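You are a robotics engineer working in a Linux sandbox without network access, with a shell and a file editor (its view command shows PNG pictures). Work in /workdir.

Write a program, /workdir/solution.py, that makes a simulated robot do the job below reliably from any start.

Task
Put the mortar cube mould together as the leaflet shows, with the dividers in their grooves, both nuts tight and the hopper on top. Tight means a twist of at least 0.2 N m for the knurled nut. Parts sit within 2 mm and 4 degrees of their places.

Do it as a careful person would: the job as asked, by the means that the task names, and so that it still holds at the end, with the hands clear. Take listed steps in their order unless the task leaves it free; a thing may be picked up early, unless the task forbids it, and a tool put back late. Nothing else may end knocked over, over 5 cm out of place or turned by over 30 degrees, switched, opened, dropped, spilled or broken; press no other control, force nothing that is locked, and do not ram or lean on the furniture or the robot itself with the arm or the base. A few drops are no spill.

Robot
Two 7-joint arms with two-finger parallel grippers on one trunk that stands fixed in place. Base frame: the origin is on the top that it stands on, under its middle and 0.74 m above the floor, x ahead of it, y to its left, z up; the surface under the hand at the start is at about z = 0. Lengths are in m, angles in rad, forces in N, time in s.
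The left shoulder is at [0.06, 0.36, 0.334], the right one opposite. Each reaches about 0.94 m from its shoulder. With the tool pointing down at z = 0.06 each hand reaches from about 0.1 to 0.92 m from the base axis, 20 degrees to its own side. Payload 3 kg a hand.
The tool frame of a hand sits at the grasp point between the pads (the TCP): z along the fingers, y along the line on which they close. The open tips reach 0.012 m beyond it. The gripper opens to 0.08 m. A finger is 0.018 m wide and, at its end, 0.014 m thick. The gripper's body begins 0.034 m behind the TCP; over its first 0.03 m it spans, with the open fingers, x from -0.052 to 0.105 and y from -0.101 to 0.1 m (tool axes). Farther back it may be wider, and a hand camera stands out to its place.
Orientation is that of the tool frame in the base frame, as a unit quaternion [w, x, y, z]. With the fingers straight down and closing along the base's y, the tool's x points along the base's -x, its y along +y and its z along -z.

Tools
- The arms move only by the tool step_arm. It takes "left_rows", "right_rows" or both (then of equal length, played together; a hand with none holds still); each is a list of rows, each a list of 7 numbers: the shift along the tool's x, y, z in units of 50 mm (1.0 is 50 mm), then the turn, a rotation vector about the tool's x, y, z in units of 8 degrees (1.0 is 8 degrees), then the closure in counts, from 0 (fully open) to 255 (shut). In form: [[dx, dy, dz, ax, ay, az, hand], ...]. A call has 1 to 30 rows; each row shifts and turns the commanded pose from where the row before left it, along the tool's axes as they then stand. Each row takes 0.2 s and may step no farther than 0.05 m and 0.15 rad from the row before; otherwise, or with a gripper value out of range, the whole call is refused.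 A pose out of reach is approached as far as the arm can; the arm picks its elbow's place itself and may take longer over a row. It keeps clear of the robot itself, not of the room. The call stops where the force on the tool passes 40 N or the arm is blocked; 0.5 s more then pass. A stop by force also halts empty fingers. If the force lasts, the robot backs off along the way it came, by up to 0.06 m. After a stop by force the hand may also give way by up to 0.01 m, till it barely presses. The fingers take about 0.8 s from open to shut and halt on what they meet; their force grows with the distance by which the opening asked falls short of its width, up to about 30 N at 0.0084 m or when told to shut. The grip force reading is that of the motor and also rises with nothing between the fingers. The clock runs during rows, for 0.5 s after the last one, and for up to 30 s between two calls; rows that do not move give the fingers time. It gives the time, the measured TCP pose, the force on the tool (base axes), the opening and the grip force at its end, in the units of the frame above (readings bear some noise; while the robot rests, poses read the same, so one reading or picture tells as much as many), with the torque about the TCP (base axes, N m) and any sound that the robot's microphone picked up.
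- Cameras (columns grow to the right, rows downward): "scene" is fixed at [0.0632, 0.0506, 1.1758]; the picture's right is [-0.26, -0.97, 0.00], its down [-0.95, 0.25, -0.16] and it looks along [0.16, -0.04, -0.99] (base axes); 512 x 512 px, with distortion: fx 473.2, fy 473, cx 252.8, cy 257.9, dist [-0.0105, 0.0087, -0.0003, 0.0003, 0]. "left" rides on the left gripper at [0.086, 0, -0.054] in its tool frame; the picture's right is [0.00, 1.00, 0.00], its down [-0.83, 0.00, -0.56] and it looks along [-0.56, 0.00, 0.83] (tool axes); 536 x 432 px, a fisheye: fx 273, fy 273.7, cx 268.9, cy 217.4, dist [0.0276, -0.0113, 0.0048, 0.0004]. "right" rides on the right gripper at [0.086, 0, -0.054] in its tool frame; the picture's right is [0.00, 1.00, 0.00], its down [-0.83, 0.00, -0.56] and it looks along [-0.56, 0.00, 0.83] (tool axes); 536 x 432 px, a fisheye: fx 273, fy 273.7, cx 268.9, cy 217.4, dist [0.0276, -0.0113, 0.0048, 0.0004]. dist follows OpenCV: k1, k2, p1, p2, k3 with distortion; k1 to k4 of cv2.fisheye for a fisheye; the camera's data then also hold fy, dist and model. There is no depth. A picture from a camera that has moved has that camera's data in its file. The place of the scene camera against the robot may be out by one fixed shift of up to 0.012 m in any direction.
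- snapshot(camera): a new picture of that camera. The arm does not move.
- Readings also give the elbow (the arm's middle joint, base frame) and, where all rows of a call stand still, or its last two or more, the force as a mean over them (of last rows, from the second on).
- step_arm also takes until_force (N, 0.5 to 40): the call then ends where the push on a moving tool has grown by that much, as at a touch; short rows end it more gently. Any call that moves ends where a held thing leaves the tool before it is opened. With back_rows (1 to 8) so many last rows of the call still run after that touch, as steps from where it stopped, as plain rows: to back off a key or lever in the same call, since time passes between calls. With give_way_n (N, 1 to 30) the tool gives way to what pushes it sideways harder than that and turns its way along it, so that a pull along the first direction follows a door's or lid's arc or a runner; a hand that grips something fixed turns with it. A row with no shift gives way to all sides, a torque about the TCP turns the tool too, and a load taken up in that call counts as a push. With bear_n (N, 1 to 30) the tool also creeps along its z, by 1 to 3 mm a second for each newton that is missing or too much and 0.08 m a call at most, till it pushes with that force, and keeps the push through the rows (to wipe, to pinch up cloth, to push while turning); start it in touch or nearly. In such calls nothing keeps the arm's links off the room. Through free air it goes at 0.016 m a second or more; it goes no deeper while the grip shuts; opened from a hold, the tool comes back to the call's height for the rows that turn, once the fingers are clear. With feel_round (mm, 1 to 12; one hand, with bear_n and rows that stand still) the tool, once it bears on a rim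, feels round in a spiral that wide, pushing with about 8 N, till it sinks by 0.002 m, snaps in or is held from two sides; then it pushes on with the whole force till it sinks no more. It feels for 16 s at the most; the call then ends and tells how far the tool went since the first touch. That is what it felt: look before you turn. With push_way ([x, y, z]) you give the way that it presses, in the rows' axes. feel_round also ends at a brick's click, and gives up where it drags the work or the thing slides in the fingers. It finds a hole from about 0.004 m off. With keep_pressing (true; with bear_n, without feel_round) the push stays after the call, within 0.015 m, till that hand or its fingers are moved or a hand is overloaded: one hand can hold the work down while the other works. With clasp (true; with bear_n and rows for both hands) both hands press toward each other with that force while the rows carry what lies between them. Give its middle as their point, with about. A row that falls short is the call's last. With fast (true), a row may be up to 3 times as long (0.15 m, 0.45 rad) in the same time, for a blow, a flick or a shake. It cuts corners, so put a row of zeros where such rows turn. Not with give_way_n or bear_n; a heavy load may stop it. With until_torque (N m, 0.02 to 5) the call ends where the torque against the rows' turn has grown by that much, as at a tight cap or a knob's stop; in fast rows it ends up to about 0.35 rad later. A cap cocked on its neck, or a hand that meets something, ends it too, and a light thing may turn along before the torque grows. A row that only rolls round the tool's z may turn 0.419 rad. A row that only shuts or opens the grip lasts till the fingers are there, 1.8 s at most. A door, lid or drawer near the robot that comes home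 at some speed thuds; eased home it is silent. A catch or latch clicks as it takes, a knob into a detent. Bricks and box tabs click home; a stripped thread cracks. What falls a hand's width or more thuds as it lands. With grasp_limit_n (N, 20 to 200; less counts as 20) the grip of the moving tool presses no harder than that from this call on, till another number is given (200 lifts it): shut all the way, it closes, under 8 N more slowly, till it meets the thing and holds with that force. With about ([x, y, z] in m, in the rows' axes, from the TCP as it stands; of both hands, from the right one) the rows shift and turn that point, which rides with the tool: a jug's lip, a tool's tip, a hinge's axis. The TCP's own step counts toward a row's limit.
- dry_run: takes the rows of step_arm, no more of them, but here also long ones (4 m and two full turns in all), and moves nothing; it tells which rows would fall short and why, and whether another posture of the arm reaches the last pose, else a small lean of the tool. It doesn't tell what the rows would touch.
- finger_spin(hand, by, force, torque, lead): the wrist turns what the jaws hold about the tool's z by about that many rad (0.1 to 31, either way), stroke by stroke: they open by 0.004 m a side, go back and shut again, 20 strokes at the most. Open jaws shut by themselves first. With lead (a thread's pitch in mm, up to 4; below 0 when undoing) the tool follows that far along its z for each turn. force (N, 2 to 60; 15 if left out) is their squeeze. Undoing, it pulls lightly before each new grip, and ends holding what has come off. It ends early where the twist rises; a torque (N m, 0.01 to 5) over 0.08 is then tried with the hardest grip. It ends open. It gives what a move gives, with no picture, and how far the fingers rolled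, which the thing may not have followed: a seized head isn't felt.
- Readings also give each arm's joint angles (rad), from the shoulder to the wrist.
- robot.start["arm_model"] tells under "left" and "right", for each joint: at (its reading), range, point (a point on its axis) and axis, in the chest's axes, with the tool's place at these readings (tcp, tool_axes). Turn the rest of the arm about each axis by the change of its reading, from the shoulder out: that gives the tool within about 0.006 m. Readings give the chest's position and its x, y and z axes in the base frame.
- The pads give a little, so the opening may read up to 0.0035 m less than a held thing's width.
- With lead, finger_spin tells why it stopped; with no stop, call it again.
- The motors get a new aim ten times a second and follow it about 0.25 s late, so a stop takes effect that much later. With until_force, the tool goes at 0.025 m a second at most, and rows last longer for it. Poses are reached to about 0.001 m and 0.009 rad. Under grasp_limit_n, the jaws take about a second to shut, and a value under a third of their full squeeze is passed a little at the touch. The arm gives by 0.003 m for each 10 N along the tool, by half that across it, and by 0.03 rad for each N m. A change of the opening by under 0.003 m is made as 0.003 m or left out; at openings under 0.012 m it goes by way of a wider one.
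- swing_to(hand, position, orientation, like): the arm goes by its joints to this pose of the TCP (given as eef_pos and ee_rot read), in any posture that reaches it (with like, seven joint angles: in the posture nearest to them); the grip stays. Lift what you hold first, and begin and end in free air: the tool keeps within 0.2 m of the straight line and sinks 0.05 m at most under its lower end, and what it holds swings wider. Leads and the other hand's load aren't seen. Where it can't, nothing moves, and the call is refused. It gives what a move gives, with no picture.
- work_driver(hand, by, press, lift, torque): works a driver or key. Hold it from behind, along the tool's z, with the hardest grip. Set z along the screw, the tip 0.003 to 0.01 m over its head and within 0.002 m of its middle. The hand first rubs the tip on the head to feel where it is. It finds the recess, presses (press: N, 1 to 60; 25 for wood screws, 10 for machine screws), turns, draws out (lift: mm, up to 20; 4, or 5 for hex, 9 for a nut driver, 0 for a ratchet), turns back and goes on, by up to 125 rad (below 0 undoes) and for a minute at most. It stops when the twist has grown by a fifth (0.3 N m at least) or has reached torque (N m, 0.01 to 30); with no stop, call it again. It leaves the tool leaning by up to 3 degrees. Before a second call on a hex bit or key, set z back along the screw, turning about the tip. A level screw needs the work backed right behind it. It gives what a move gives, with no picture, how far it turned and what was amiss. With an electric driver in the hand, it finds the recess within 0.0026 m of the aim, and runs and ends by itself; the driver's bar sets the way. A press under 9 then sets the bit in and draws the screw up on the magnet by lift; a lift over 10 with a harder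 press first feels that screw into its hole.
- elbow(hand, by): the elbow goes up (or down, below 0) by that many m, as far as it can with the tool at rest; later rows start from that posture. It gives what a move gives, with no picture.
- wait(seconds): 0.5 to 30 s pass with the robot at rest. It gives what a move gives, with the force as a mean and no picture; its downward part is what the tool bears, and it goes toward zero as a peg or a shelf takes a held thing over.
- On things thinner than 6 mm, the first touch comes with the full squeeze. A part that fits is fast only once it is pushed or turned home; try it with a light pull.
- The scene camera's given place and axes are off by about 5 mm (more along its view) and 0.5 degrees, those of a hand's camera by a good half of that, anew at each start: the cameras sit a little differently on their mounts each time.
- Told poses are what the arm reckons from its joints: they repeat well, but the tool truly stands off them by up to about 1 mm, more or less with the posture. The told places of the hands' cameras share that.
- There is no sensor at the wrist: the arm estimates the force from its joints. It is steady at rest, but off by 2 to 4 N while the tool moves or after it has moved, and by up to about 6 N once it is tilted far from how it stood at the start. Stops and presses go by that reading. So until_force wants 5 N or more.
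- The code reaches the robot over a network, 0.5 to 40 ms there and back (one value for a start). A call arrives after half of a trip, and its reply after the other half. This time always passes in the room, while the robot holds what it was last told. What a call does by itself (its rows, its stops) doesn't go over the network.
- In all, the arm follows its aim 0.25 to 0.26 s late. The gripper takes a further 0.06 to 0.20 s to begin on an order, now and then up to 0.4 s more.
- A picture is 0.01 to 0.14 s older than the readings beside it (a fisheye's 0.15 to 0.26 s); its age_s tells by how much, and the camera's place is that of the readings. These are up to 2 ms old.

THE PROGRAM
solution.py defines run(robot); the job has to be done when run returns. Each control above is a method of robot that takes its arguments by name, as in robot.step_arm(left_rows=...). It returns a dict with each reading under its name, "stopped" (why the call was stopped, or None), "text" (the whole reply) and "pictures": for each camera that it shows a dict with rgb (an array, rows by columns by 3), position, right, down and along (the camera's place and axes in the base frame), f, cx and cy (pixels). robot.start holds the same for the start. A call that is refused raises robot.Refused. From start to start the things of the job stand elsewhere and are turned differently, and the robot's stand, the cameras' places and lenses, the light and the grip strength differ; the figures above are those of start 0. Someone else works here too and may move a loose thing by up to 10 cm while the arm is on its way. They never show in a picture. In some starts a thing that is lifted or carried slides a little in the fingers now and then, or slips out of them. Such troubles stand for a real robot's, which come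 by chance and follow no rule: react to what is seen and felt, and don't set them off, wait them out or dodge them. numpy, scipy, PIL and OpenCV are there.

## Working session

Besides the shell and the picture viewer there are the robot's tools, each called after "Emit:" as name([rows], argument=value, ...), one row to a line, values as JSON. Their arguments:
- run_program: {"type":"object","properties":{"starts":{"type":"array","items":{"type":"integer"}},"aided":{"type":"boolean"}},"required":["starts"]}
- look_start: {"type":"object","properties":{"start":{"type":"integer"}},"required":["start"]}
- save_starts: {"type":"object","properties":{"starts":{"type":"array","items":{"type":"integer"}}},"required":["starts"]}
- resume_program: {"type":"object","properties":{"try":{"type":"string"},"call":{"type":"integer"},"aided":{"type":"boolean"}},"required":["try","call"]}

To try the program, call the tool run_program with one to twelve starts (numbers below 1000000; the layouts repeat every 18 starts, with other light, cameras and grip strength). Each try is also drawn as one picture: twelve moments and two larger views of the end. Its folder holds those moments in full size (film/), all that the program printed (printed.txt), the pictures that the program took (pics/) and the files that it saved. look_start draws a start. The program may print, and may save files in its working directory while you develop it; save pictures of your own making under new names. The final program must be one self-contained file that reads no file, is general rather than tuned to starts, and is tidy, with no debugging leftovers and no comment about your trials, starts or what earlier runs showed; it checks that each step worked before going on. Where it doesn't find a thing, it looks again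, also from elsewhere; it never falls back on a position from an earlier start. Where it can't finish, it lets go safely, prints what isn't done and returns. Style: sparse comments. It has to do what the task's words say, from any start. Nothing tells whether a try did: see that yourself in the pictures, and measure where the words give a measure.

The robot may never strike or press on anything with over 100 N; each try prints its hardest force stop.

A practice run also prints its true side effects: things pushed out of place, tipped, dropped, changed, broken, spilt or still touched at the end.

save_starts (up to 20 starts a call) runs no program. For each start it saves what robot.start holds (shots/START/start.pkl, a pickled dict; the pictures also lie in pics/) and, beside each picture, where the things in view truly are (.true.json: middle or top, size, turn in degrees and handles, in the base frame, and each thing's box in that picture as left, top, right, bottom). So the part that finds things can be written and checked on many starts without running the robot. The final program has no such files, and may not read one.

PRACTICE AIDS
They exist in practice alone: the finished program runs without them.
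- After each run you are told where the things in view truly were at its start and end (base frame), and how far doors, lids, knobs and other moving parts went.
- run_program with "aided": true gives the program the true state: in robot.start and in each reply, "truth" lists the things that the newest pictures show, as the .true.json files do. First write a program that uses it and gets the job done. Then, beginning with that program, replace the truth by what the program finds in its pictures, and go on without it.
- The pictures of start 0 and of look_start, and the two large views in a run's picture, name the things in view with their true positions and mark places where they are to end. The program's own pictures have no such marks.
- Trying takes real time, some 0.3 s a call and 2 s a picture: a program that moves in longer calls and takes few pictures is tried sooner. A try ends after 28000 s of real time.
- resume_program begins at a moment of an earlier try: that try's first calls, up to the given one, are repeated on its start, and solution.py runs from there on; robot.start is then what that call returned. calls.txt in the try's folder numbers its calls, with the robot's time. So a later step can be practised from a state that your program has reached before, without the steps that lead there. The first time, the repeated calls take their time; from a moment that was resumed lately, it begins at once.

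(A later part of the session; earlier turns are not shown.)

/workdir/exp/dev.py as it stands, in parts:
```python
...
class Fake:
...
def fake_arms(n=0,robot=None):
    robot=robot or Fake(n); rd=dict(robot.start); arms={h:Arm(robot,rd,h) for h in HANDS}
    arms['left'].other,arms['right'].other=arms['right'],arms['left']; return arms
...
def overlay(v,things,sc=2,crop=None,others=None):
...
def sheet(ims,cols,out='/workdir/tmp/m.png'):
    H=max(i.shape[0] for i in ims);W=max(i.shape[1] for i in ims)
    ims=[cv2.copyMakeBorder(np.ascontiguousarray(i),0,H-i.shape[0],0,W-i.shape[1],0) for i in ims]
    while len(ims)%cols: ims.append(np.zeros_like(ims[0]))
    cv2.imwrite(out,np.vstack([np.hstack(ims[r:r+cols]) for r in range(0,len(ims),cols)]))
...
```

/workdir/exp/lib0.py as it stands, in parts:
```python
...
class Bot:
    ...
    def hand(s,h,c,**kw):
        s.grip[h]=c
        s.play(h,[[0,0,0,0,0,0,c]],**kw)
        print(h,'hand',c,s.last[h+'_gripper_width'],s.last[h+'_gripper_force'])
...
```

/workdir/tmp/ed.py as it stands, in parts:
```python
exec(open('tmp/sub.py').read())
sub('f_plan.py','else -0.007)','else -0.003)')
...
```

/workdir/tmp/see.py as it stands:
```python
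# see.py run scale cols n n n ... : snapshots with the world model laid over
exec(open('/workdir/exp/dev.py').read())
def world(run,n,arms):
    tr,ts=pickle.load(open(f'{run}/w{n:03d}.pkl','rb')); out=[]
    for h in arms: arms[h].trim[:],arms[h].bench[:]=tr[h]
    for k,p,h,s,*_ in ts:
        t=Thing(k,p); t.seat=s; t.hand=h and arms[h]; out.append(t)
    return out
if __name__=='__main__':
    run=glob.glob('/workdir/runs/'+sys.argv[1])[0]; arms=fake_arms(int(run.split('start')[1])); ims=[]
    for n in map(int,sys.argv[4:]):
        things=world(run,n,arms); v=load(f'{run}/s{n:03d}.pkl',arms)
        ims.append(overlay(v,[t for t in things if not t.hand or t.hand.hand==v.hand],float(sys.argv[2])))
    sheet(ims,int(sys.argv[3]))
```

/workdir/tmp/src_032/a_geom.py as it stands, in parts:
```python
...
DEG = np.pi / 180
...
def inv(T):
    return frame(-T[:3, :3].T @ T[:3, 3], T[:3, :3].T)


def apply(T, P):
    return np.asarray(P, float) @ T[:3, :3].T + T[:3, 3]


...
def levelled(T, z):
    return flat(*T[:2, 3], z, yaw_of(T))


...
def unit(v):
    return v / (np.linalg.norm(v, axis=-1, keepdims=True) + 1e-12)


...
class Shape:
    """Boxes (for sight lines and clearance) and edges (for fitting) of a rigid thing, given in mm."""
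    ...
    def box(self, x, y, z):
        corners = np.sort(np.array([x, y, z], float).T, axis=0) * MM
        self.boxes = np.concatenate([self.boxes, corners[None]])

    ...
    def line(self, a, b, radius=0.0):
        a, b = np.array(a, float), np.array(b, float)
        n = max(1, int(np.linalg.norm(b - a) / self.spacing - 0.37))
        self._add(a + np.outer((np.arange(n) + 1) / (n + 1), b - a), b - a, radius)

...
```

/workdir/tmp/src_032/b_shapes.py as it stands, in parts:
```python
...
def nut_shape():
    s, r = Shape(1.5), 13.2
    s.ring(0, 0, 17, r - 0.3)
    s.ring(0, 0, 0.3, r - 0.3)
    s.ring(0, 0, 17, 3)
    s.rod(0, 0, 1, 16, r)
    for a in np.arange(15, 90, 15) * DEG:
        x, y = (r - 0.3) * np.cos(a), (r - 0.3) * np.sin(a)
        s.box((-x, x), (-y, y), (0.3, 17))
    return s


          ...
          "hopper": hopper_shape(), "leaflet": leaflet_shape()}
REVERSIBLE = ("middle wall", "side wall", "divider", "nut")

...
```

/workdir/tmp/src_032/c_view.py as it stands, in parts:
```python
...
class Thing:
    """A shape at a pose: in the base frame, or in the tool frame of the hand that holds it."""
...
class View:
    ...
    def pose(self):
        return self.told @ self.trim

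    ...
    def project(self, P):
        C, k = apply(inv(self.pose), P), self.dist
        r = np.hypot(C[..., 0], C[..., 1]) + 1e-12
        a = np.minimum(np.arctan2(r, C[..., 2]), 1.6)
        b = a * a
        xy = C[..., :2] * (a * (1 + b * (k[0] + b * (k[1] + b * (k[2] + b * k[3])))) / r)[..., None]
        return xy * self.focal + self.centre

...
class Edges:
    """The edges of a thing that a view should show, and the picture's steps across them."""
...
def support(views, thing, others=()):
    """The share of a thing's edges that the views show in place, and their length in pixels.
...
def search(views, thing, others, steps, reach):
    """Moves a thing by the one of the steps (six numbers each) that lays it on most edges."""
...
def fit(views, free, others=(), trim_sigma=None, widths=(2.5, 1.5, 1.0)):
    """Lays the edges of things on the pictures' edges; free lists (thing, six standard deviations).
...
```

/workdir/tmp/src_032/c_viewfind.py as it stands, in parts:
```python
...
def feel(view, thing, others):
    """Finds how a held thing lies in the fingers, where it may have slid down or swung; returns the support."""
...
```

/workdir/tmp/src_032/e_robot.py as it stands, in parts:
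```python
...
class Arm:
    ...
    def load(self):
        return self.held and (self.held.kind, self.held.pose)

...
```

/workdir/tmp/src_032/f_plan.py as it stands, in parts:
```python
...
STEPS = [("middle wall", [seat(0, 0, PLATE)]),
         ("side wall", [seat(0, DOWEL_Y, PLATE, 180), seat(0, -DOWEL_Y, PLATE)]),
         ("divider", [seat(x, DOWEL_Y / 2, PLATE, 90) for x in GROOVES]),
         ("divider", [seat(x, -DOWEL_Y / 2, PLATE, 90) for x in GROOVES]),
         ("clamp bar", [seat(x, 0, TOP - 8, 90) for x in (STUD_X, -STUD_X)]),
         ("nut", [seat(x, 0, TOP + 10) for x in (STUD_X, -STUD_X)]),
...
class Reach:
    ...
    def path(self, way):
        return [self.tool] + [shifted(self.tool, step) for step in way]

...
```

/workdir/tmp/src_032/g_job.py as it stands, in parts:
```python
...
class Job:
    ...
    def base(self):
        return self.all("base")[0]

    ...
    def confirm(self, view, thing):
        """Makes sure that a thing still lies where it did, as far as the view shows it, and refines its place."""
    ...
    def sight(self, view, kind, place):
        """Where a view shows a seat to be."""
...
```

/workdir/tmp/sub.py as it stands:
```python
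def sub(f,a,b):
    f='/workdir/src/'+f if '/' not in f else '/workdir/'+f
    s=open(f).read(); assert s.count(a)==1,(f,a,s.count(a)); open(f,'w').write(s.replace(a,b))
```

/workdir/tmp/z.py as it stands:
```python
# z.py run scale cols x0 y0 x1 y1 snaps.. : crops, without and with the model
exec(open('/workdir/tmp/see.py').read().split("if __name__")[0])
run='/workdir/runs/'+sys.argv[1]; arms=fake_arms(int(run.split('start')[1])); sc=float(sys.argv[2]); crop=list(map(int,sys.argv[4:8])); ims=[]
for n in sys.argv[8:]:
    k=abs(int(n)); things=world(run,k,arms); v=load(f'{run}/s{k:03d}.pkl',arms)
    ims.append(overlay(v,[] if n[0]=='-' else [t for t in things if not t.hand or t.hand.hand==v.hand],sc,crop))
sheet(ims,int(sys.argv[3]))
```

```bash
cd /workdir && cat src/c_viewhunt.py
```

```text
# ---------------------------------------------------------------- finding a part that may lie any way

MATERIALS = {"middle wall": "bright steel", "side wall": "bright steel", "divider": "bright brass", "nut": "brass",
             "clamp bar": "red", "hopper": "blue", "base": "steel", "rack": "wood"}
FLAT_KINDS = ("base", "rack")
ANY_WAY = np.array([3 * MM] * 3 + [6 * DEG] * 3)
QUARTER_TURNS = Rotation.create_group("O").as_matrix()
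BINS = 12


def direction_bins(v):
    return np.rint(np.arctan2(v[..., 1], v[..., 0]) * BINS / np.pi).astype(int) % BINS


def stray_edges(view, known):
    """For each direction, how far every pixel is from an edge that none of the known things explains."""
    dx, dy = (cv2.Sobel(view.smooth, cv2.CV_32F, *order) for order in ((1, 0), (0, 1)))
    edges = (cv2.Canny(dx.astype(np.int16), dy.astype(np.int16), 22, 45, L2gradient=True) > 0) & (view.free > 0)
    across = 0.5 * np.angle(sum(cv2.blur(t.sum(2), (3, 3)) * k for t, k in ((dx * dx - dy * dy, 1), (dx * dy, 2j))))
    maps = np.array([~edges | (np.abs(wrap(across + np.pi / 2 - k * np.pi / BINS, np.pi)) > 0.33) for k in range(BINS)])
    maps = maps.astype(np.uint8)
    for thing in known:
        e = Edges(view, thing, known, 0, 0)
        for uv, k in zip(np.rint(e.uv).astype(int).tolist(), direction_bins(e.normal) + BINS // 2):
            for near in (-1, 0, 1):
                cv2.circle(maps[(k + near) % BINS], uv, 2, 1, -1)
    return np.array([cv2.distanceTransform(m, cv2.DIST_L2, 3) for m in maps])


class Hunt:
    """Breeds poses of a part, starting where its colour shows, till they fit the stray edges of several views."""

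    def __init__(self, views, thing, known, centre, reach=0.2):
        self.views, self.kind, self.known, self.shape = views, thing.kind, known, thing.shape
        self.random, self.last = np.random.default_rng(0), grounded(thing.kind, settled(thing.kind, thing.pose))
        self.maps = [stray_edges(view, known) for view in views]
        self.middle = self.shape.middle()
        self.corner = np.r_[centre - reach, 0]
        self.heights = self.height_map(2 * reach)
        self.open, self.seeds = self.colour_seeds(2 * reach)
        self.sights = cKDTree(unit(self.random.normal(size=(300, 3))))
        self.points, self.tangents, self.lengths = (np.array(column) for column in zip(*map(self.aspect, self.sights.data)))
        self.hull = self.shape.points[::len(self.shape.points) // 60 + 1] - self.middle

    def height_map(self, size):
        heights = np.zeros((int(size / MM),) * 2, np.float32)
        boxes = [apply(t.pose, list(itertools.product(*box.T))) for t in self.known if not t.hand
                 for box in (t.shape.extent() if t.kind == "leaflet" else t.shape.boxes)]
        for corners in sorted(boxes, key=lambda corners: corners[:, 2].max()):
            outline = cv2.convexHull(np.rint((corners - self.corner)[:, 1::-1] / MM).astype(np.int32))
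            cv2.fillConvexPoly(heights, outline, corners[:, 2].max())
        return cv2.erode(heights, np.ones((5, 5)))

    def colour_seeds(self, size):
        """Which cells of the space each view looks into, and the cells in which all see the part's colour."""
        cells = (int(size / CELL),) * 2 + (int(0.1 / CELL),)
        P = self.corner + (np.indices(cells).reshape(3, -1).T + 0.5) * CELL
        free = np.flatnonzero(P[:, 2] > self.lookup(self.heights, P, MM))
        seen, colour = np.zeros((len(self.views), len(P)), bool), np.zeros(len(P))
        for view, shown in zip(self.views, seen):
            i = free[view.shows(P[free])]
            for thing in self.known:
                near = np.flatnonzero(hidden_by(thing.shape.extent(), view.place(thing), view.eye, P[i], 0))
                i = np.delete(i, near[hidden_by(thing.shape.boxes, view.place(thing), view.eye, P[i[near]], 0)])
            u, v = view.project(P[i]).astype(int).T
            shown[i] = True
            colour[i] += shade(MATERIALS[self.kind], np.log((view.rgb + 4) / (view.bench + 4)))[v, u]
        odds = (colour / (seen.sum(0) + 1)) ** 6 + 1e-12
        return seen.reshape(-1, *cells), P[self.random.choice(len(P), 40000, p=odds / odds.sum())]

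    def aspect(self, sight):
        """Some of the edge points seen from a direction, their tangents, and the length that each stands for."""
        shape, eye = self.shape, self.middle + 0.3 * sight
        points = shape.outline_from(eye)
        weight = ~hidden_by(shape.boxes, np.eye(4), eye, points) * np.linalg.norm(np.cross(shape.tangents, sight), axis=1)
        some = np.searchsorted(np.cumsum(weight), (np.arange(36) + 0.5) / 36 * weight.sum())
        return points[some] - self.middle, shape.tangents[some], weight.sum() / len(points) / 36

    def lookup(self, table, P, cell):
        index = np.clip(((P - self.corner) / cell).astype(int)[..., :table.ndim], 0, np.array(table.shape) - 1)
        return table[tuple(np.moveaxis(index, -1, 0))]

    def clearance(self, R, p):
        P = self.hull @ R.transpose(0, 2, 1) + p[:, None]
        return P[..., 2] - self.lookup(self.heights, P, MM)

    def score(self, R, p, blur):
        gaps = self.clearance(R, p)
        total = -60 * np.clip(-gaps - blur / 2, 0, 0.01).mean(1) - 2 * np.maximum(gaps.min(1) - blur, 0)
        for view, maps, seen in zip(self.views, self.maps, self.open):
            k = self.sights.query(unit(np.einsum("ni,nij->nj", view.eye - p, R)))[1]
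            P = self.points[k] @ R.transpose(0, 2, 1) + p[:, None]
            uv = view.project(P)
            bins = direction_bins(view.project(P + MM * self.tangents[k] @ R.transpose(0, 2, 1)) - uv)
            u, v = np.moveaxis(np.clip(np.rint(uv).astype(int), 0, np.array(maps.shape[:0:-1]) - 1), -1, 0)
            match = 1 / (1 + (np.minimum(maps[bins, v, u], 99) * MM / blur) ** 2) - 0.3
            total += (match * self.lookup(seen, P, CELL)).sum(1) * self.lengths[k] / len(self.views)
        return total

    def poses(self):
        random, n = self.random, len(self.seeds)
        size = np.ptp(self.shape.extent()[0], axis=0)
        radii = np.sqrt(size @ size - size ** 2) / 2.5
        steady = QUARTER_TURNS[np.abs(QUARTER_TURNS[:, 2]) @ size < 0.05]
        if self.kind in FLAT_KINDS:
            steady, radii[:2] = np.eye(3)[None], np.inf
        lean = random.normal(size=(n, 3)) * np.minimum(0.015 / radii, 0.5) * (random.random((n, 1)) < 0.6)
        R = turns(2, random.uniform(0, 7, n)) @ random.choice(steady, n) @ Rotation.from_rotvec(lean).as_matrix()
        boxes = random.choice(self.shape.boxes, n)
        p = self.seeds - np.einsum("nij,nj->ni", R, random.uniform(boxes[:, 0], boxes[:, 1]) - self.middle)
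        p[:, 2] -= self.clearance(R, p).min(1)
        score = np.concatenate([self.score(R[k:k + 4000], p[k:k + 4000], 4 * MM) for k in range(0, n, 4000)])
        for count, blur in zip(np.geomspace(400, 12, 28).astype(int), np.geomspace(4 * MM, 1.2 * MM, 28)):
            order = np.argsort(-score)[:3000]
            corners = np.c_[p[order], (R[order] * size).reshape(-1, 9) / 2]
            twins = cKDTree(corners).query_pairs(2.5 * blur, output_type="ndarray")[:, 1]
            parents = np.repeat(np.delete(order, twins)[:count], 20)
            steps = random.normal(size=(len(parents), 6)) * random.exponential(blur / 2, (len(parents), 1))
            steps *= random.random(steps.shape) < 0.6
            turn = Rotation.from_rotvec(steps[:, 3:] / radii).as_matrix()
            steps[::20], turn[::20], turn[1::20] = 0, np.eye(3), random.choice(steady, len(parents) // 20)
            R, p = R[parents] @ turn, p[parents] + np.einsum("nij,nj->ni", R[parents], steps[:, :3])
            score = self.score(R, p, blur)
            best = score.reshape(-1, 20).argmax(1) + np.arange(0, len(score), 20)
            R, p, score = R[best], p[best], score[best]
        return [frame(p[k] - R[k] @ self.middle, R[k]) for k in np.argsort(-score)]

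    def possible(self, pose):
        """Whether the place is free of the known things."""
        middle = apply(pose, self.middle)
        taken = any(np.linalg.norm(apply(t.pose, t.shape.middle()) - middle) < 0.005 for t in self.known)
        return not taken and np.median(self.clearance(pose[None, :3, :3], middle[None])) > 0

    def worth(self, thing):
        fit(self.views, [(thing, ANY_WAY)], self.known)
        edges = [Edges(view, thing, self.known, 2.5, 0) for view in self.views]
        return self.possible(thing.pose), sum(e.length @ (e.found() - 0.5) for e in edges if len(e))

    def best(self):
        """The pose that fits best, also when the part is turned over, and how well the views bear it out."""
        found = max((Thing(self.kind, pose, self.shape) for pose in [*self.poses()[:4], self.last]), key=self.worth)
        size = np.ptp(self.shape.extent()[0], axis=0)
        alike = [frame(self.middle - R @ self.middle, R) for R in QUARTER_TURNS
                 if np.abs(np.abs(R) @ size - size).max() < 0.006 and (R[2, 2] > 0.9 or self.kind not in FLAT_KINDS)]
        found = max((Thing(self.kind, found.pose @ turn, self.shape) for turn in alike), key=self.worth)
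        share, length = support(self.views, found, self.known)
        pose = settled(self.kind, found.pose)
        if np.abs(apply(pose - found.pose, self.shape.points)).max() > 0.9 * MM + size.max() / 200:
            pose = found.pose
        elif apart(pose, grounded(self.kind, pose))[0] < 2.5 * MM:
            pose = grounded(self.kind, pose)
        return righted(self.kind, pose), share * (length > 150 and self.possible(found.pose))
```

```bash
cd /workdir && export OMP_NUM_THREADS=1 && ls runs | awk -F_ '{print $1}' | uniq -c | tr '\n' ' '; cat > tmp/k1.py <<'EOF'
# collect the nut episodes: confirm views, feel views, probes
exec(open('/workdir/tmp/see.py').read().split("if __name__")[0])
import re
eps=[]
for run in sorted(glob.glob('/workdir/runs/0[23]*_start*')):
    if not os.path.exists(run+'/log.txt'): continue
    L=open(run+'/log.txt').read().split('\n'); ep=None; snap=None
    for l in L:
        if l.startswith('## c') and ' plan ' in l:
            if ' plan nut ' in l and 'seat' in l:
                if not (ep and ep.get('open')): ep=dict(run=run,conf=[],feel=[],probe=[],plan=l); eps.append(ep)
                ep['open']=False
            else: ep=None
        if ep is None: continue
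        if l.startswith('snap'): snap=int(l.split()[1][1:])
        if l.startswith('# confirm nut'): ep['conf'].append(snap)
        if l.startswith('# feel nut'): ep['feel'].append(snap)
        if 'until_force=7' in l:
            p=np.array(re.search(r'p=\[([^\]]*)\]',l).group(1).split(),float)
            ep['probe'].append([snap,p,False])
        if 'until_force=12' in l and ep['probe']: ep['probe'][-1][2]=True; ep['deep']=np.array(re.search(r'p=\[([^\]]*)\]',l).group(1).split(),float)
        if 'TROUBLE Slid' in l: ep['open']=True; ep['slid']=True
        elif 'TROUBLE' in l: ep=None
        elif l.startswith('## seated nut'): ep['seated']=snap; ep=None
eps=[e for e in eps if e['probe'] and e['conf']]
pickle.dump(eps,open('/workdir/tmp/nuteps.pkl','wb'))
for e in eps:
    if len(e['probe'])>1: print(e['run'][14:],e['plan'][3:].split('cpu')[0],e['conf'],e['feel'][0],[int(p[2]) for p in e['probe']],e.get('slid',''))
print(len(eps))
EOF
python tmp/k1.py
```

```text
      1 002       1 003       1 004       6 005      12 006       1 007       1 008       4 009       8 010       1 011       1 012       4 013       1 014       1 015      12 016       1 017       1 018       1 019       8 020      12 021      12 022      12 023       1 024       1 025       1 026       1 027       1 028       1 029       1 030       1 031      12 032 021_start26 c495 plan nut left 0.2 from [409 371] grasp [0 0] pitch 0 skew 0 seat [98 0]  [129, 130, 131] 132 [0, 1] 
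021_start33 c619 plan nut right 1.8 from [118 172] grasp [0 0] pitch 0 skew 0 seat [-98 0]  [148, 149, 150] 151 [0, 1] 
021_start38 c555 plan nut left 0.0 from [441 405] grasp [0 0] pitch 0 skew 0 seat [98 0]  [146, 147, 148] 149 [0, 0, 1] 
021_start42 c720 plan nut left 0.0 from [488 349] grasp [0 0] pitch 0 skew 0 seat [98 0]  [182, 183, 184] 185 [0, 1] 
021_start43 c624 plan nut right 0.0 from [359 241] grasp [0 0] pitch 0 skew 0 seat [98 0]  [152, 153, 154] 155 [0, 0, 0, 1] 
021_start47 c579 plan nut left 0.0 from [376 151] grasp [0 0] pitch 0 skew 0 seat [-98 0]  [154, 155, 156] 157 [0, 0, 1] 
023_start57 c550 plan nut left 0.0 from [493 458] grasp [0 0] pitch 0 skew 0 seat [-98 0]  [147, 148, 149] 150 [0, 0, 0, 0, 0, 0, 1] 
023_start57 c733 plan nut left 0.0 from [560 282] grasp [0 0] pitch 0 skew 0 seat [98 0]  [180, 181, 182] 183 [0, 1] 
023_start58 c548 plan nut left 0.2 from [180 703] grasp [0 0] pitch 0 skew 0 seat [-98 0]  [143, 144, 145] 146 [0, 1] 
023_start58 c665 plan nut left 4.5 from [429 596] grasp [0 0] pitch 32 skew 0 seat [98 0]  [157, 158, 159] 160 [0, 0, 0, 0, 0, 0, 1] 
023_start59 c520 plan nut left 0.0 from [454 202] grasp [0 0] pitch 0 skew 0 seat [-98 0]  [136, 137, 138] 139 [0, 1] 
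023_start64 c668 plan nut left 0.1 from [400 240] grasp [0 0] pitch 0 skew 0 seat [98 0]  [166, 167, 168] 169 [0, 0, 0, 1] 
023_start71 c748 plan nut left 0.6 from [534 -144] grasp [0 0] pitch 0 skew 0 seat [98 0]  [174, 175, 176] 177 [0, 1] 
032_start24 c836 plan nut left 0.0 from [489 350] grasp [0 0] pitch 0 skew 0 seat [98 0]  [217, 218, 219] 220 [0, 0, 0, 0, 1] 
032_start27 c635 plan nut right 0.3 from [319 308] grasp [0 0] pitch 0 skew 0 seat [98 0]  [169, 170, 171] 172 [0, 0, 0, 0, 0, 1] 
032_start41 c536 plan nut left 0.2 from [455 202] grasp [0 0] pitch 0 skew 0 seat [-98 0]  [139, 140, 141] 142 [0, 0, 0, 1] 
032_start44 c743 plan nut left 0.0 from [443 327] grasp [0 0] pitch 0 skew 0 seat [98 0]  [180, 181, 182] 183 [0, 0, 1] 
032_start56 c684 plan nut right 0.0 from [359 281] grasp [0 0] pitch 0 skew 0 seat [-98 0]  [164, 165, 166] 167 [0, 0, 0, 0, 0, 0, 0, 0, 0, 0, 0] True
70
```

```bash
cd /workdir && export OMP_NUM_THREADS=1 && cat > tmp/k2.py <<'EOF'
exec(open('/workdir/tmp/see.py').read().split("if __name__")[0])
eps=pickle.load(open('/workdir/tmp/nuteps.pkl','rb'))
ims=[]
for e in [e for e in eps if len(e['probe'])>3][:6]:
    run=e['run']; arms=fake_arms(int(run.split('start')[1]))
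    for n in (e['conf'][-1],e['probe'][0][0]):
        things=world(run,n+1,arms); v=load(f'{run}/s{n:03d}.pkl',arms)
        ims.append(overlay(v,[t for t in things if t.hand and t.hand.hand==v.hand and n!=e['conf'][-1]],3,(210,250,330,380)))
sheet(ims,4)
EOF
python tmp/k2.py
```

```text
(no output)
```

View /workdir/tmp/m.png

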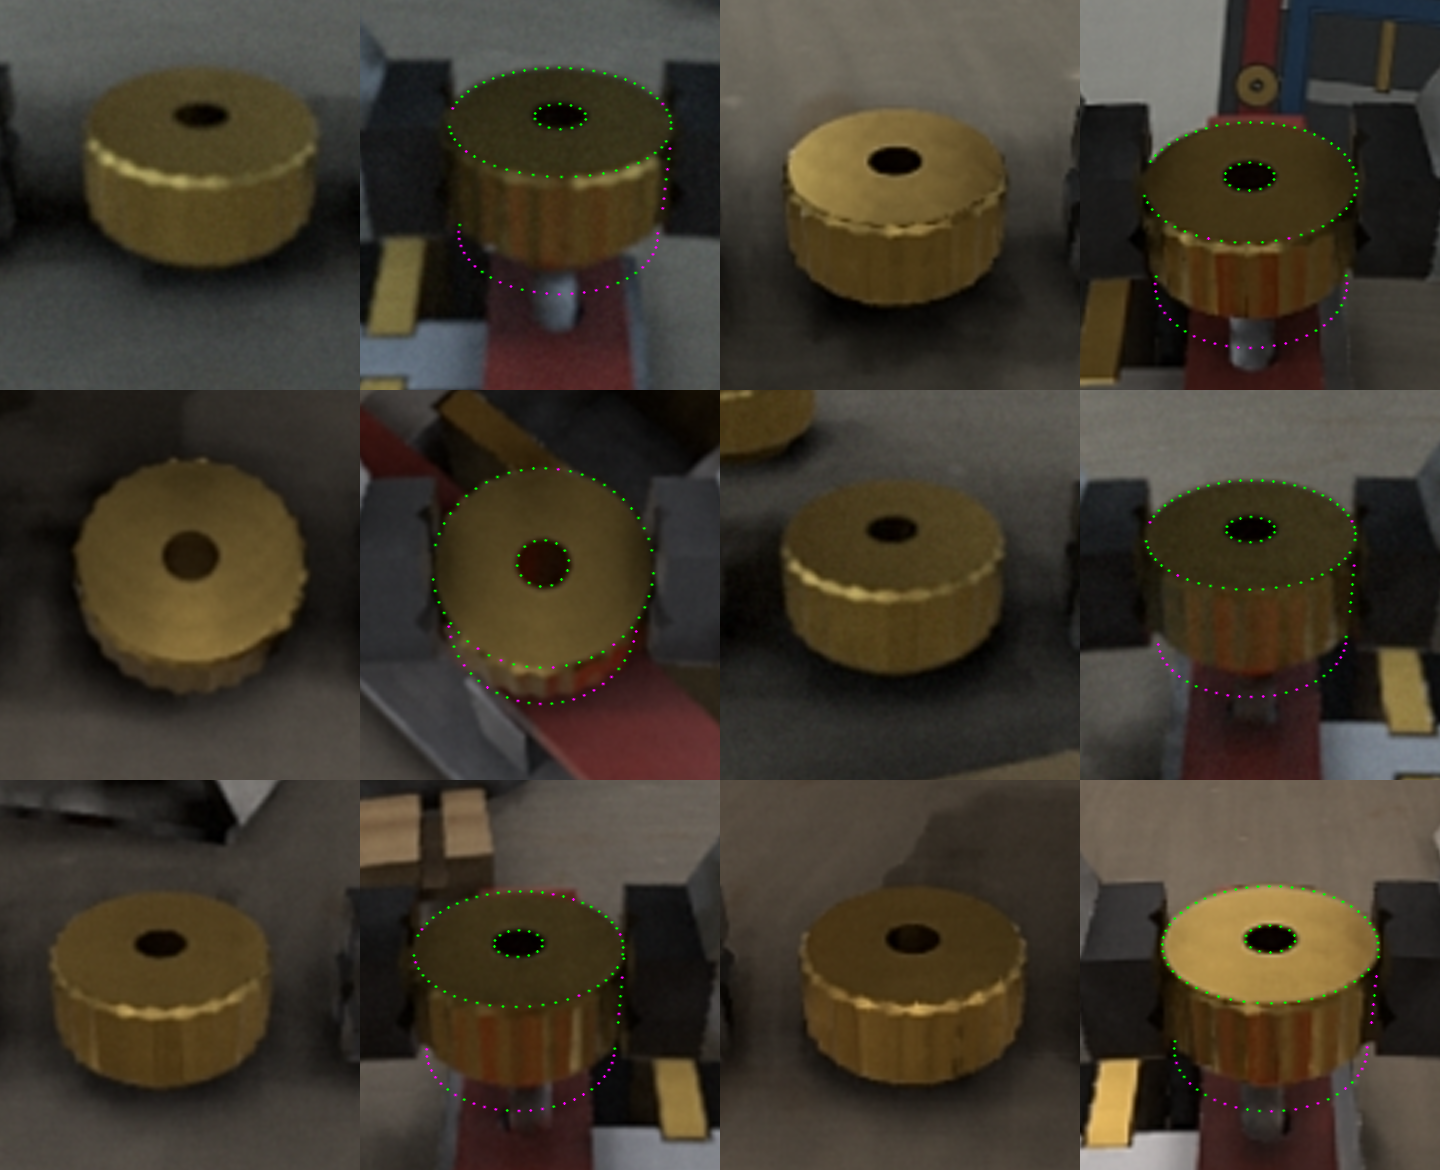

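```bash
cd /workdir && export OMP_NUM_THREADS=1 && cat > tmp/k3.py <<'EOF'
exec(open('/workdir/tmp/see.py').read().split("if __name__")[0])
eps=pickle.load(open('/workdir/tmp/nuteps.pkl','rb'))
def ring(z,r,sp=1.0):
    s=Shape(sp); s.ring(0,0,z,r)
    for a in np.arange(15, 90, 15) * DEG:
        x, y = 12.6 * np.cos(a), 12.6 * np.sin(a); s.box((-x, x), (-y, y), (5.5, 16.9))
    return s
rod=Shape(1.0); rod.rod(0,0,7,15,13.2); rod.box((-1,1),(-1,1),(6,7))
res={}
for e in eps:
    run=e['run']; arms=fake_arms(int(run.split('start')[1]))
    n=e['conf'][-1]
    if 'pitch 0' not in e['plan']: continue
    things=world(run,n,arms); v=load(f'{run}/s{n:03d}.pkl',arms)
    nut=min((t for t in things if t.kind=='nut'),key=lambda t:np.linalg.norm(t.xy-v.tool[:2,3]))
    h=Thing('nut',nut.pose,ring(17,3,0.6))
    fit([v],[(h,np.array([2e-3,2e-3,0,0,0,0]))],[],widths=(2.5,1.5,1))
    eye=apply(inv(h.pose),v.eye); d=unit(eye[:2])
    for name,sh in (('hole',h.shape),('top',ring(17,12.9)),('bot',ring(5.3,12.9)),('rod',rod)):
        E=Edges(v,Thing('nut',h.pose,sh),[],3,0)
        c=v.project(apply(h.pose,E.local*(0,0,1)))
        sg=np.sign(((E.uv-c)*E.normal).sum(1))
        S=np.where(sg[:,None]>0,E.strength,E.strength[:,::-1])
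        ang=np.degrees(np.arccos(np.clip(unit(E.local[:,:2])@d,-1,1)))
        for lo in (0,45,90,135):
            m=(ang>=lo)&(ang<lo+45)
            if m.any():
                s=S[m].mean(0); k=np.clip(np.argmax(s),1,len(s)-2); at=E.offsets[k]+.25*(s[k-1]-s[k+1])/(s[k-1]-2*s[k]+s[k+1]-1e-9)
                res.setdefault((name,lo),[]).append((at,s[k]))
for k,r in res.items():
    r=np.array(r); print(k,len(r),'offset px',np.percentile(r[:,0],[10,25,50,75,90]),'strength',np.percentile(r[:,1],[10,50]))
print(np.linalg.norm(eye),v.focal, eye)
EOF
python tmp/k3.py; python tmp/z.py 032_start56 8 3 238 187 298 247 -152 -153 -154 -155 -156 -157
```

```text
('hole', 0) 59 offset px [-0.22 -0.03  0.05  0.12  0.15] strength [28.59 36.1 ]
('hole', 45) 59 offset px [-0.1   0.02  0.13  0.23  0.33] strength [27.7  33.84]
('hole', 90) 59 offset px [-0.13  0.03  0.16  0.29  0.42] strength [27.68 33.1 ]
('hole', 135) 59 offset px [-0.22 -0.01  0.11  0.2   0.32] strength [28.47 33.88]
('top', 0) 59 offset px [0.34 0.47 0.65 3.99 4.09] strength [15.57 22.1 ]
('top', 45) 59 offset px [0.19 0.36 0.56 3.58 3.81] strength [11.73 15.84]
('top', 90) 59 offset px [-0.11  0.03  0.27  0.42  0.57] strength [ 9.78 14.4 ]
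('top', 135) 59 offset px [-0.12 -0.03  0.13  0.26  0.47] strength [ 9.74 15.08]
('bot', 0) 59 offset px [1.12 1.35 1.57 1.81 2.06] strength [20.7  30.83]
('bot', 45) 59 offset px [1.33 1.56 1.8  2.02 2.3 ] strength [15.75 21.44]
('bot', 90) 59 offset px [3.79 3.95 4.07 4.29 4.47] strength [ 8.75 11.94]
('rod', 90) 59 offset px [1.25 1.83 2.2  2.47 2.6 ] strength [10.99 13.05]
0.11160165972443191 [273.  273.7] [ 0.06 -0.06  0.07]
```

View /workdir/tmp/m.png

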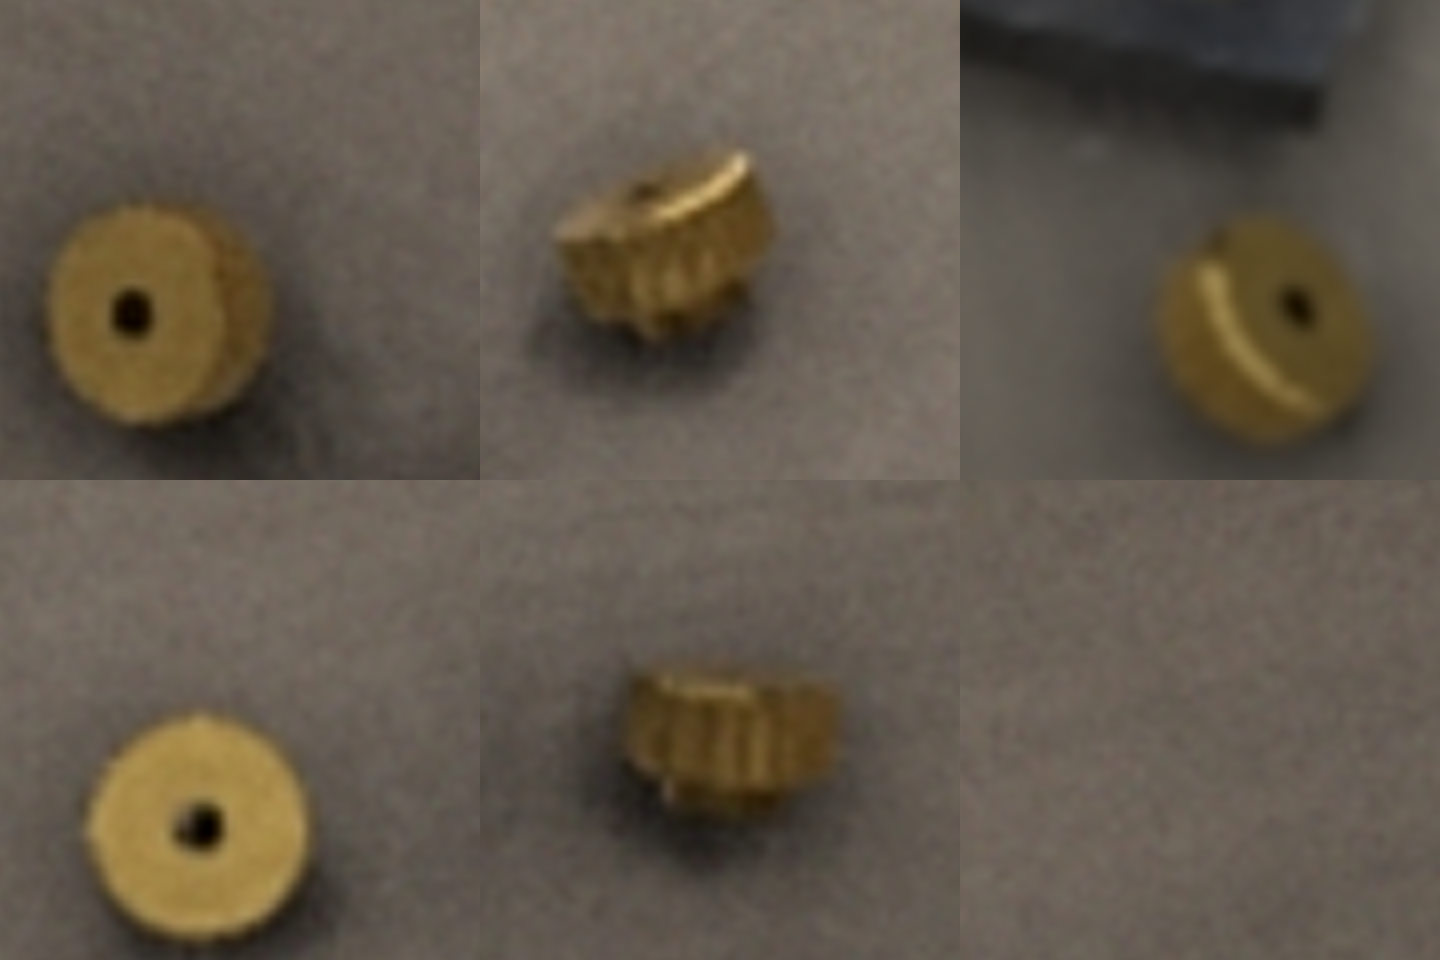

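```bash
cd /workdir && export OMP_NUM_THREADS=1 && cat > tmp/e.py <<'EOF'
exec(open('tmp/sub.py').read())
sub('b_shapes.py','''    s, r = Shape(1.5), 13.2
    s.ring(0, 0, 17, r - 0.3)
    s.ring(0, 0, 0.3, r - 0.3)
    s.ring(0, 0, 17, 3)
    s.rod(0, 0, 1, 16, r)
    for a in np.arange(15, 90, 15) * DEG:
        x, y = (r - 0.3) * np.cos(a), (r - 0.3) * np.sin(a)
        s.box((-x, x), (-y, y), (0.3, 17))
    return s
''','''    """A knurled head with chamfered rims on a narrower collar."""
    s = Shape(1.5)
    for z, r in ((17, 3.05), (17, 13.05), (5.6, 13.8), (0, 7)):
        s.ring(0, 0, z, r)
    s.rod(0, 0, 6, 16, 14)
    s.rod(0, 0, 0, 5, 7)
    for a in np.linspace(9, 81, 5) * DEG:
        for r, z in ((13.7, (5.6, 17)), (6.9, (0, 6))):
            s.box((-r * np.cos(a), r * np.cos(a)), (-r * np.sin(a), r * np.sin(a)), z)
    return s
''')
sub('b_shapes.py','"divider", "nut")','"divider")')
EOF
python tmp/e.py; cat > tmp/k4.py <<'EOF'
# replay nut episodes with the present code
exec(open('/workdir/tmp/see.py').read().split("if __name__")[0])
eps=pickle.load(open('/workdir/tmp/nuteps.pkl','rb'))
part=int(sys.argv[1]); out=[]
for e in eps[part::2]:
    run=e['run']; arms=fake_arms(int(run.split('start')[1]))
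    job=Job(Fake(0)); job.arms=list(arms.values())
    n=e['conf'][-1]
    job.things=world(run,n,arms); v=load(f'{run}/s{n:03d}.pkl',arms)
    nut=min((t for t in job.things if t.kind=='nut'),key=lambda t:np.linalg.norm(t.xy-v.tool[:2,3]))
    cs=[]
    for n in e['conf'][-3:]:
        v=load(f'{run}/s{n:03d}.pkl',arms); job.confirm(v,nut); cs.append(np.r_[nut.pose[:3,3]*1e3,support([v],nut,job.things)[0]])
    n=e['feel'][0]; held=[t for t in world(run,n,arms) if t.hand][0]
    rel=inv(v.tool)@nut.pose
    held.pose=held.pose.copy(); held.pose[[0,2],3]=rel[[0,2],3]
    p0=held.pose.copy(); rec=dict(e,conf_pos=cs,p0=p0,rows=[])
    probes={p[0]:p for p in e['probe']}
    for n in e['feel']:
        W=world(run,n,arms); job.things=[t for t in W if not t.hand]+[held]; v=load(f'{run}/s{n:03d}.pkl',arms)
        old=[t for t in world(run,n+1,arms) if t.hand] if os.path.exists(f'{run}/w{n+1:03d}.pkl') else []
        sh=feel(v,held,job.things)
        row=dict(n=n,pose=held.pose.copy(),share=sh,tool=v.tool,old=old[0].pose if old else None,eye=apply(inv(v.tool),v.eye))
        if n in probes:
            seat_=min(dict(STEPS)['nut'],key=lambda s:np.linalg.norm((job.base.pose@s)[:3,3]-v.tool[:3,3]))
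            row['seat']=job.sight(v,'nut',seat_); row['probe']=probes[n]
        rec['rows'].append(row)
    out.append(rec)
pickle.dump(out,open(f'/workdir/tmp/nutrep{part}.pkl','wb'))
EOF
time (python tmp/k4.py 0 & python tmp/k4.py 1; wait)
cat > tmp/k5.py <<'EOF'
exec(open('/workdir/exp/dev.py').read())
R=pickle.load(open('/workdir/tmp/nutrep0.pkl','rb'))+pickle.load(open('/workdir/tmp/nutrep1.pkl','rb'))
D=np.array([(r['pose'][:3,3]-e['p0'][:3,3])*1e3 for e in R for r in e['rows'] if 'probe' in r])
print('change since pick: mean',D.mean(0),'sd',D.std(0),'max',np.abs(D).max(0))
D=np.array([(e['rows'][0]['pose'][:3,3]-e['p0'][:3,3])*1e3 for e in R])
print('first feel: mean',D.mean(0),'sd',D.std(0),'max',np.abs(D).max(0))
print('share',np.percentile([r['share'] for e in R for r in e['rows']],[0,5,25,50,90]), np.percentile([c[3] for e in R for c in e['conf_pos']],[0,5,25,50,90]))
EOF
python tmp/k5.py
```

```text
change since pick: mean [-0.14  0.19  0.22] sd [0.54 0.19 1.03] max [1.82 0.68 4.31]
first feel: mean [-0.02  0.19 -0.09] sd [0.17 0.17 0.17] max [0.57 0.52 0.76]
share [0.71 0.85 0.94 0.97 1.  ] [0.74 0.85 0.93 0.96 1.  ]
real	0m10.821s
user	0m19.241s
sys	0m0.792s
```

```bash
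cd /workdir && export OMP_NUM_THREADS=1 && cat >> tmp/k5.py <<'EOF'
pts=[]
for e in R:
    s=e['run'][14:]+' '+e['plan'].split()[4]+' '+e['plan'].split('pitch')[1].split()[0]+' '
    first=True
    for r in e['rows']:
        if 'probe' not in r: continue
        T=r['tool'].copy(); T[:3,3]=r['probe'][1]/1e3
        lv=levelled(T,0)[:3,:3]
        d=((T@r['pose'])[:3,3]-r['seat'][:3,3])@lv*1e3
        pts.append((*d,r['probe'][2]))
        if first: s+=f"ch {np.round((r['pose'][:3,3]-e['p0'][:3,3])*1e3,1)} "; first=False
        s+=f" {'IN' if r['probe'][2] else '--'}{np.round(d,1)}"
    if len(sys.argv)>1: print(s.replace('  ',' '))
pts=np.array(pts)
im=np.full((700,900,3),255,np.uint8)
for k in range(-4,5):
    cv2.line(im,(450+k*100,0),(450+k*100,700),(220,220,220) if k else (0,0,0)); cv2.line(im,(0,350+k*100),(900,350+k*100),(220,220,220) if k else (0,0,0))
for x,y,z,ok in pts: cv2.circle(im,(int(450+x*100),int(350-y*100)),4,(0,160,0) if ok else (0,0,255),-1)
cv2.imwrite('/workdir/tmp/m.png',im)
EOF
python tmp/k5.py v | cut -c1-230
```

```text
change since pick: mean [-0.14  0.19  0.22] sd [0.54 0.19 1.03] max [1.82 0.68 4.31]
first feel: mean [-0.02  0.19 -0.09] sd [0.17 0.17 0.17] max [0.57 0.52 0.76]
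share [0.71 0.85 0.94 0.97 1.  ] [0.74 0.85 0.93 0.96 1.  ]
021_start14 left 0 ch [-0.7 -0.  0.4] IN[-0.6 0.4 6.4]
021_start19 left 0 ch [0.2 0.1 0.4] IN[-0.3 0.  6.4]
021_start26 left 0 ch [-0.  0.1 0.2] --[-0.1 0.4 10.9] IN[-1. -0.2 6.2]
021_start33 left 0 ch [-0.5 0.1 0.2] IN[-0.2 -0.4 6.2]
021_start38 left 0 ch [ 0.2 0.3 -0.2] --[ 0.4 -0.3 10.3] --[-0.4 -0.1 9.8] IN[-0.7 -0.5 7.4]
021_start42 left 0 ch [ 0.1 -0.2 -0.3] --[ 0.3 -0.4 10.5] IN[-0.9 0.4 7. ]
021_start43 right 32 ch [-0.1 0.1 0. ] IN[-0.3 0.1 7.3]
021_start45 right 0 ch [-0.5 0.2 0. ] IN[-0.3 -0.5 6.2]
021_start47 left 0 ch [-0.4 0.4 0. ] --[ 0.5 -0.2 10.2] --[-0.8 -0.3 9.3] IN[-1.2 -0.1 7.3]
021_start53 left 0 ch [-0.8 0.4 0.3] IN[-1. -0.2 6.4]
023_start54 left 0 ch [0.2 0.4 0.1] IN[-0.4 0.5 7. ]
023_start57 left 0 ch [1.5 0.2 1.6] --[-1.3 0.3 12.4] --[-0.5 0.5 11.5] --[-1.2 0.5 12. ] --[-1. -0.1 11.2] --[-2.2 0.5 11.7] --[-0.9 0. 11.3] IN[-0.4 -0.2 6.5]
023_start58 left 0 ch [-0.7 -0.1 0.2] --[-0.8 0.1 9.3] IN[-0.8 -0.3 6.6]
023_start59 left 0 ch [0. 0. 0.4] --[-0.6 -0. 10. ] IN[-0.7 0.6 6.5]
023_start60 left 0 ch [-0.2 0.3 0.2] IN[-0.7 -0.1 5.7]
023_start64 left 0 ch [-0.5 0.5 -0. ] --[-0.7 0.  9.4] --[ 1. -0.3 10.1] --[ 1. -0.1 10.1] IN[-0.8 -0.1 6.6]
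023_start66 left 0 ch [-0.7 0.3 0.1] IN[-1.4 -0.8 6.5]
023_start67 left 0 ch [-0.5 0.4 -0.2] IN[-0.5 0.6 6.2]
023_start70 left 0 ch [-0.7 0.2 0.6] IN[-0.9 0.1 5.7]
023_start71 left 0 ch [-0.3 0.3 0.2] IN[-0.7 0.2 6.2]
023_start76 left 0 ch [-0.5 0.2 0.5] IN[-1.2 -0.3 5.9]
023_start82 left 0 ch [ 0.2 0.3 -0. ] IN[-0.3 -0.2 6.6]
024_start66 left 0 ch [-0.3 0.5 0.5] IN[-0.5 0.2 6.6]
032_start24 left 0 ch [-0.4 0.3 0.3] --[-0.8 0.1 10. ] --[ 0.3 -0.6 10.6] --[-0.4 0.2 10.2] --[0. 0.4 9.9] IN[-0.8 0.8 6.5]
032_start25 right 32 ch [ 0.1 0.3 -0.3] IN[-0.3 -0.6 6. ]
032_start27 right 0 ch [-0.3 0.3 0.2] --[-0.7 0.1 10.4] --[-0.8 -0.3 9.8] --[-0.8 0. 10.1] --[-0.7 -0.3 9.7] --[-1.8 1.6 10.4] IN[-0.9 -1.1 6. ]
032_start28 left 0 ch [-0.1 0.4 -0.3] IN[-0.9 -0.2 6.3]
032_start30 left 0 ch [-0.6 -0.1 0.4] IN[-0.3 -0.  7. ]
032_start35 left 0 ch [-0.4 0.2 0.1] IN[-0.7 0.1 6.2]
032_start41 left 0 ch [-0.4 0.2 0.2] --[-1.2 -0.2 9.7] --[-1. -0.4 9.9] --[-0.2 -0.2 10.2] IN[-1.3 0.3 6.1]
032_start44 left 0 ch [-0.3 0.3 0.4] IN[-0.8 0.2 6.5]
032_start51 left 0 ch [-0.3 0.2 0.4] IN[-0.4 0.  6.6]
032_start55 left 0 ch [-0.1 0.2 0.2] IN[-0.5 0.1 6.7]
032_start56 left 0 ch [-0.6 0.2 -0.3] IN[-0.9 0.3 6.5]
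032_start94 left 0 ch [0.2 0.3 0.2] IN[-0.5 0.1 6.7]
021_start14 left 0 ch [-0.3 0. -0. ] IN[-0.8 -0.3 6.6]
021_start19 right 0 ch [-0.8 0.1 -0.2] IN[-0.3 0.3 6.8]
021_start26 left 0 ch [0. 0.2 0.1] IN[-0.9 -0.3 6.7]
021_start33 right 0 ch [-0.1 0.2 -0. ] --[-0.3 -0.2 10.3] IN[-1.1 -1.  6.1]
021_start38 right 0 ch [-0.  0.  0.2] IN[-1.3 -0.4 5.8]
021_start42 left 20 ch [-0.5 -0.2 -0.2] IN[-1.  0.2 6.3]
021_start43 right 0 ch [0.2 0.3 0.2] --[ 0.2 -0.1 9.7] --[-0.2 -0.3 9.9] --[-0.1 0.  9.8] IN[-0.1 -0.2 6.7]
021_start45 right 0 ch [-0.2 0.3 0.1] IN[-0.8 -0.9 7.1]
021_start47 right 0 ch [-0.1 0. -0.1] IN[-0.3 -0.4 6.8]
021_start53 right 0 ch [-0.5 0.6 0.3] IN[-0.9 -0.3 5.9]
023_start54 left 0 ch [-0.5 0.3 -0. ] IN[-0.7 0.3 6.3]
023_start57 left 0 ch [-0.2 -0.1 0.5] --[-0.8 -0.3 9.6] IN[-0.7 -0.2 6.8]
023_start58 left 32 ch [-0.3 0.  0.8] --[-0.2 -0.1 11.3] --[-1.3 -0. 11.9] --[ 0. -0.2 11. ] --[-0.8 0.8 11.6] --[-0.7 -0.6 10.9] --[-1.  0.9 11.5] IN[ 0.2 -0.6 7.1]
023_start59 left 20 ch [-0.6 0.1 0.2] IN[-0.7 0.1 6.4]
023_start60 left 20 ch [-0.5 0.3 0.3] IN[-0.2 -0.3 6. ]
023_start64 right 0 ch [ 0.6 0.3 -0.1] IN[-0.3 0.2 6.2]
023_start66 left 0 ch [-0.7 0.3 0.1] IN[-0.7 0.  6.8]
023_start67 right 0 ch [ 0.1 0.3 -0.1] IN[-0.5 -0.5 7.1]
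023_start70 right 0 ch [-1.1 0.1 0.5] IN[-1.2 0.5 6.2]
023_start71 left 0 ch [-0.6 0.4 0.2] --[-1.2 0.5 9.6] IN[-0.5 -0.3 6.6]
023_start76 left 32 ch [0. 0.2 0.4] IN[-0.6 0.3 5.8]
023_start82 right 0 ch [-0.9 0.1 -0.9] IN[-0.9 -0.  6.9]
025_start66 left 0 ch [-0.3 0.4 0.3] IN[0.2 0.4 7.1]
032_start24 left 20 ch [-0.5 0.5 0.3] IN[-1.  0.2 5.9]
032_start25 right 0 ch [ 0.1 0.1 -0.7] IN[-0.5 0.1 6.2]
032_start27 left 0 ch [-0.2 0.3 0.2] IN[-0.4 0.1 7. ]
032_start28 right 0 ch [ 0.4 0.2 -0.2] IN[0.2 0.3 6.9]
032_start30 left 0 ch [ 0.1 -0.  0.3] IN[ 0. -0.2 6.4]
032_start35 left 0 ch [-0.6 -0.  0.2] IN[-0.7 0.3 6.3]
032_start41 right 20 ch [-0.5 0.  0.5] IN[-0.6 -0.6 5.9]
032_start44 left 0 ch [-0.4 -0.2 4.3] --[-2.5 0.2 11. ] --[-4.  0.4 11.2] IN[-1.5 -0.6 5.6]
032_start51 right 0 ch [-0.3 0.2 -0.2] IN[-0.9 0.6 5.9]
032_start55 left 20 ch [-0.6 0.1 0.6] IN[-0.8 0.1 5.3]
032_start56 right 0 ch [ 0.  0.1 -0.3] --[-0.5 0.2 10.3] --[-0.1 -0.1 10.1] --[ 0.7 -0.3 9.3] --[-2.7 0.1 12.7] --[-3. -0. 12.6] --[-3.7 0.4 12.4] --[-2.7 -0.3 12.2] --[-4.  0.5 11.8] --[-3.7 -0.2 11.8] --[-3.3 -0.3 11.8] --[-1.2 
032_start94 left 32 ch [-0.4 0.1 -0.3] IN[-0.3 -0.  5.8]
```

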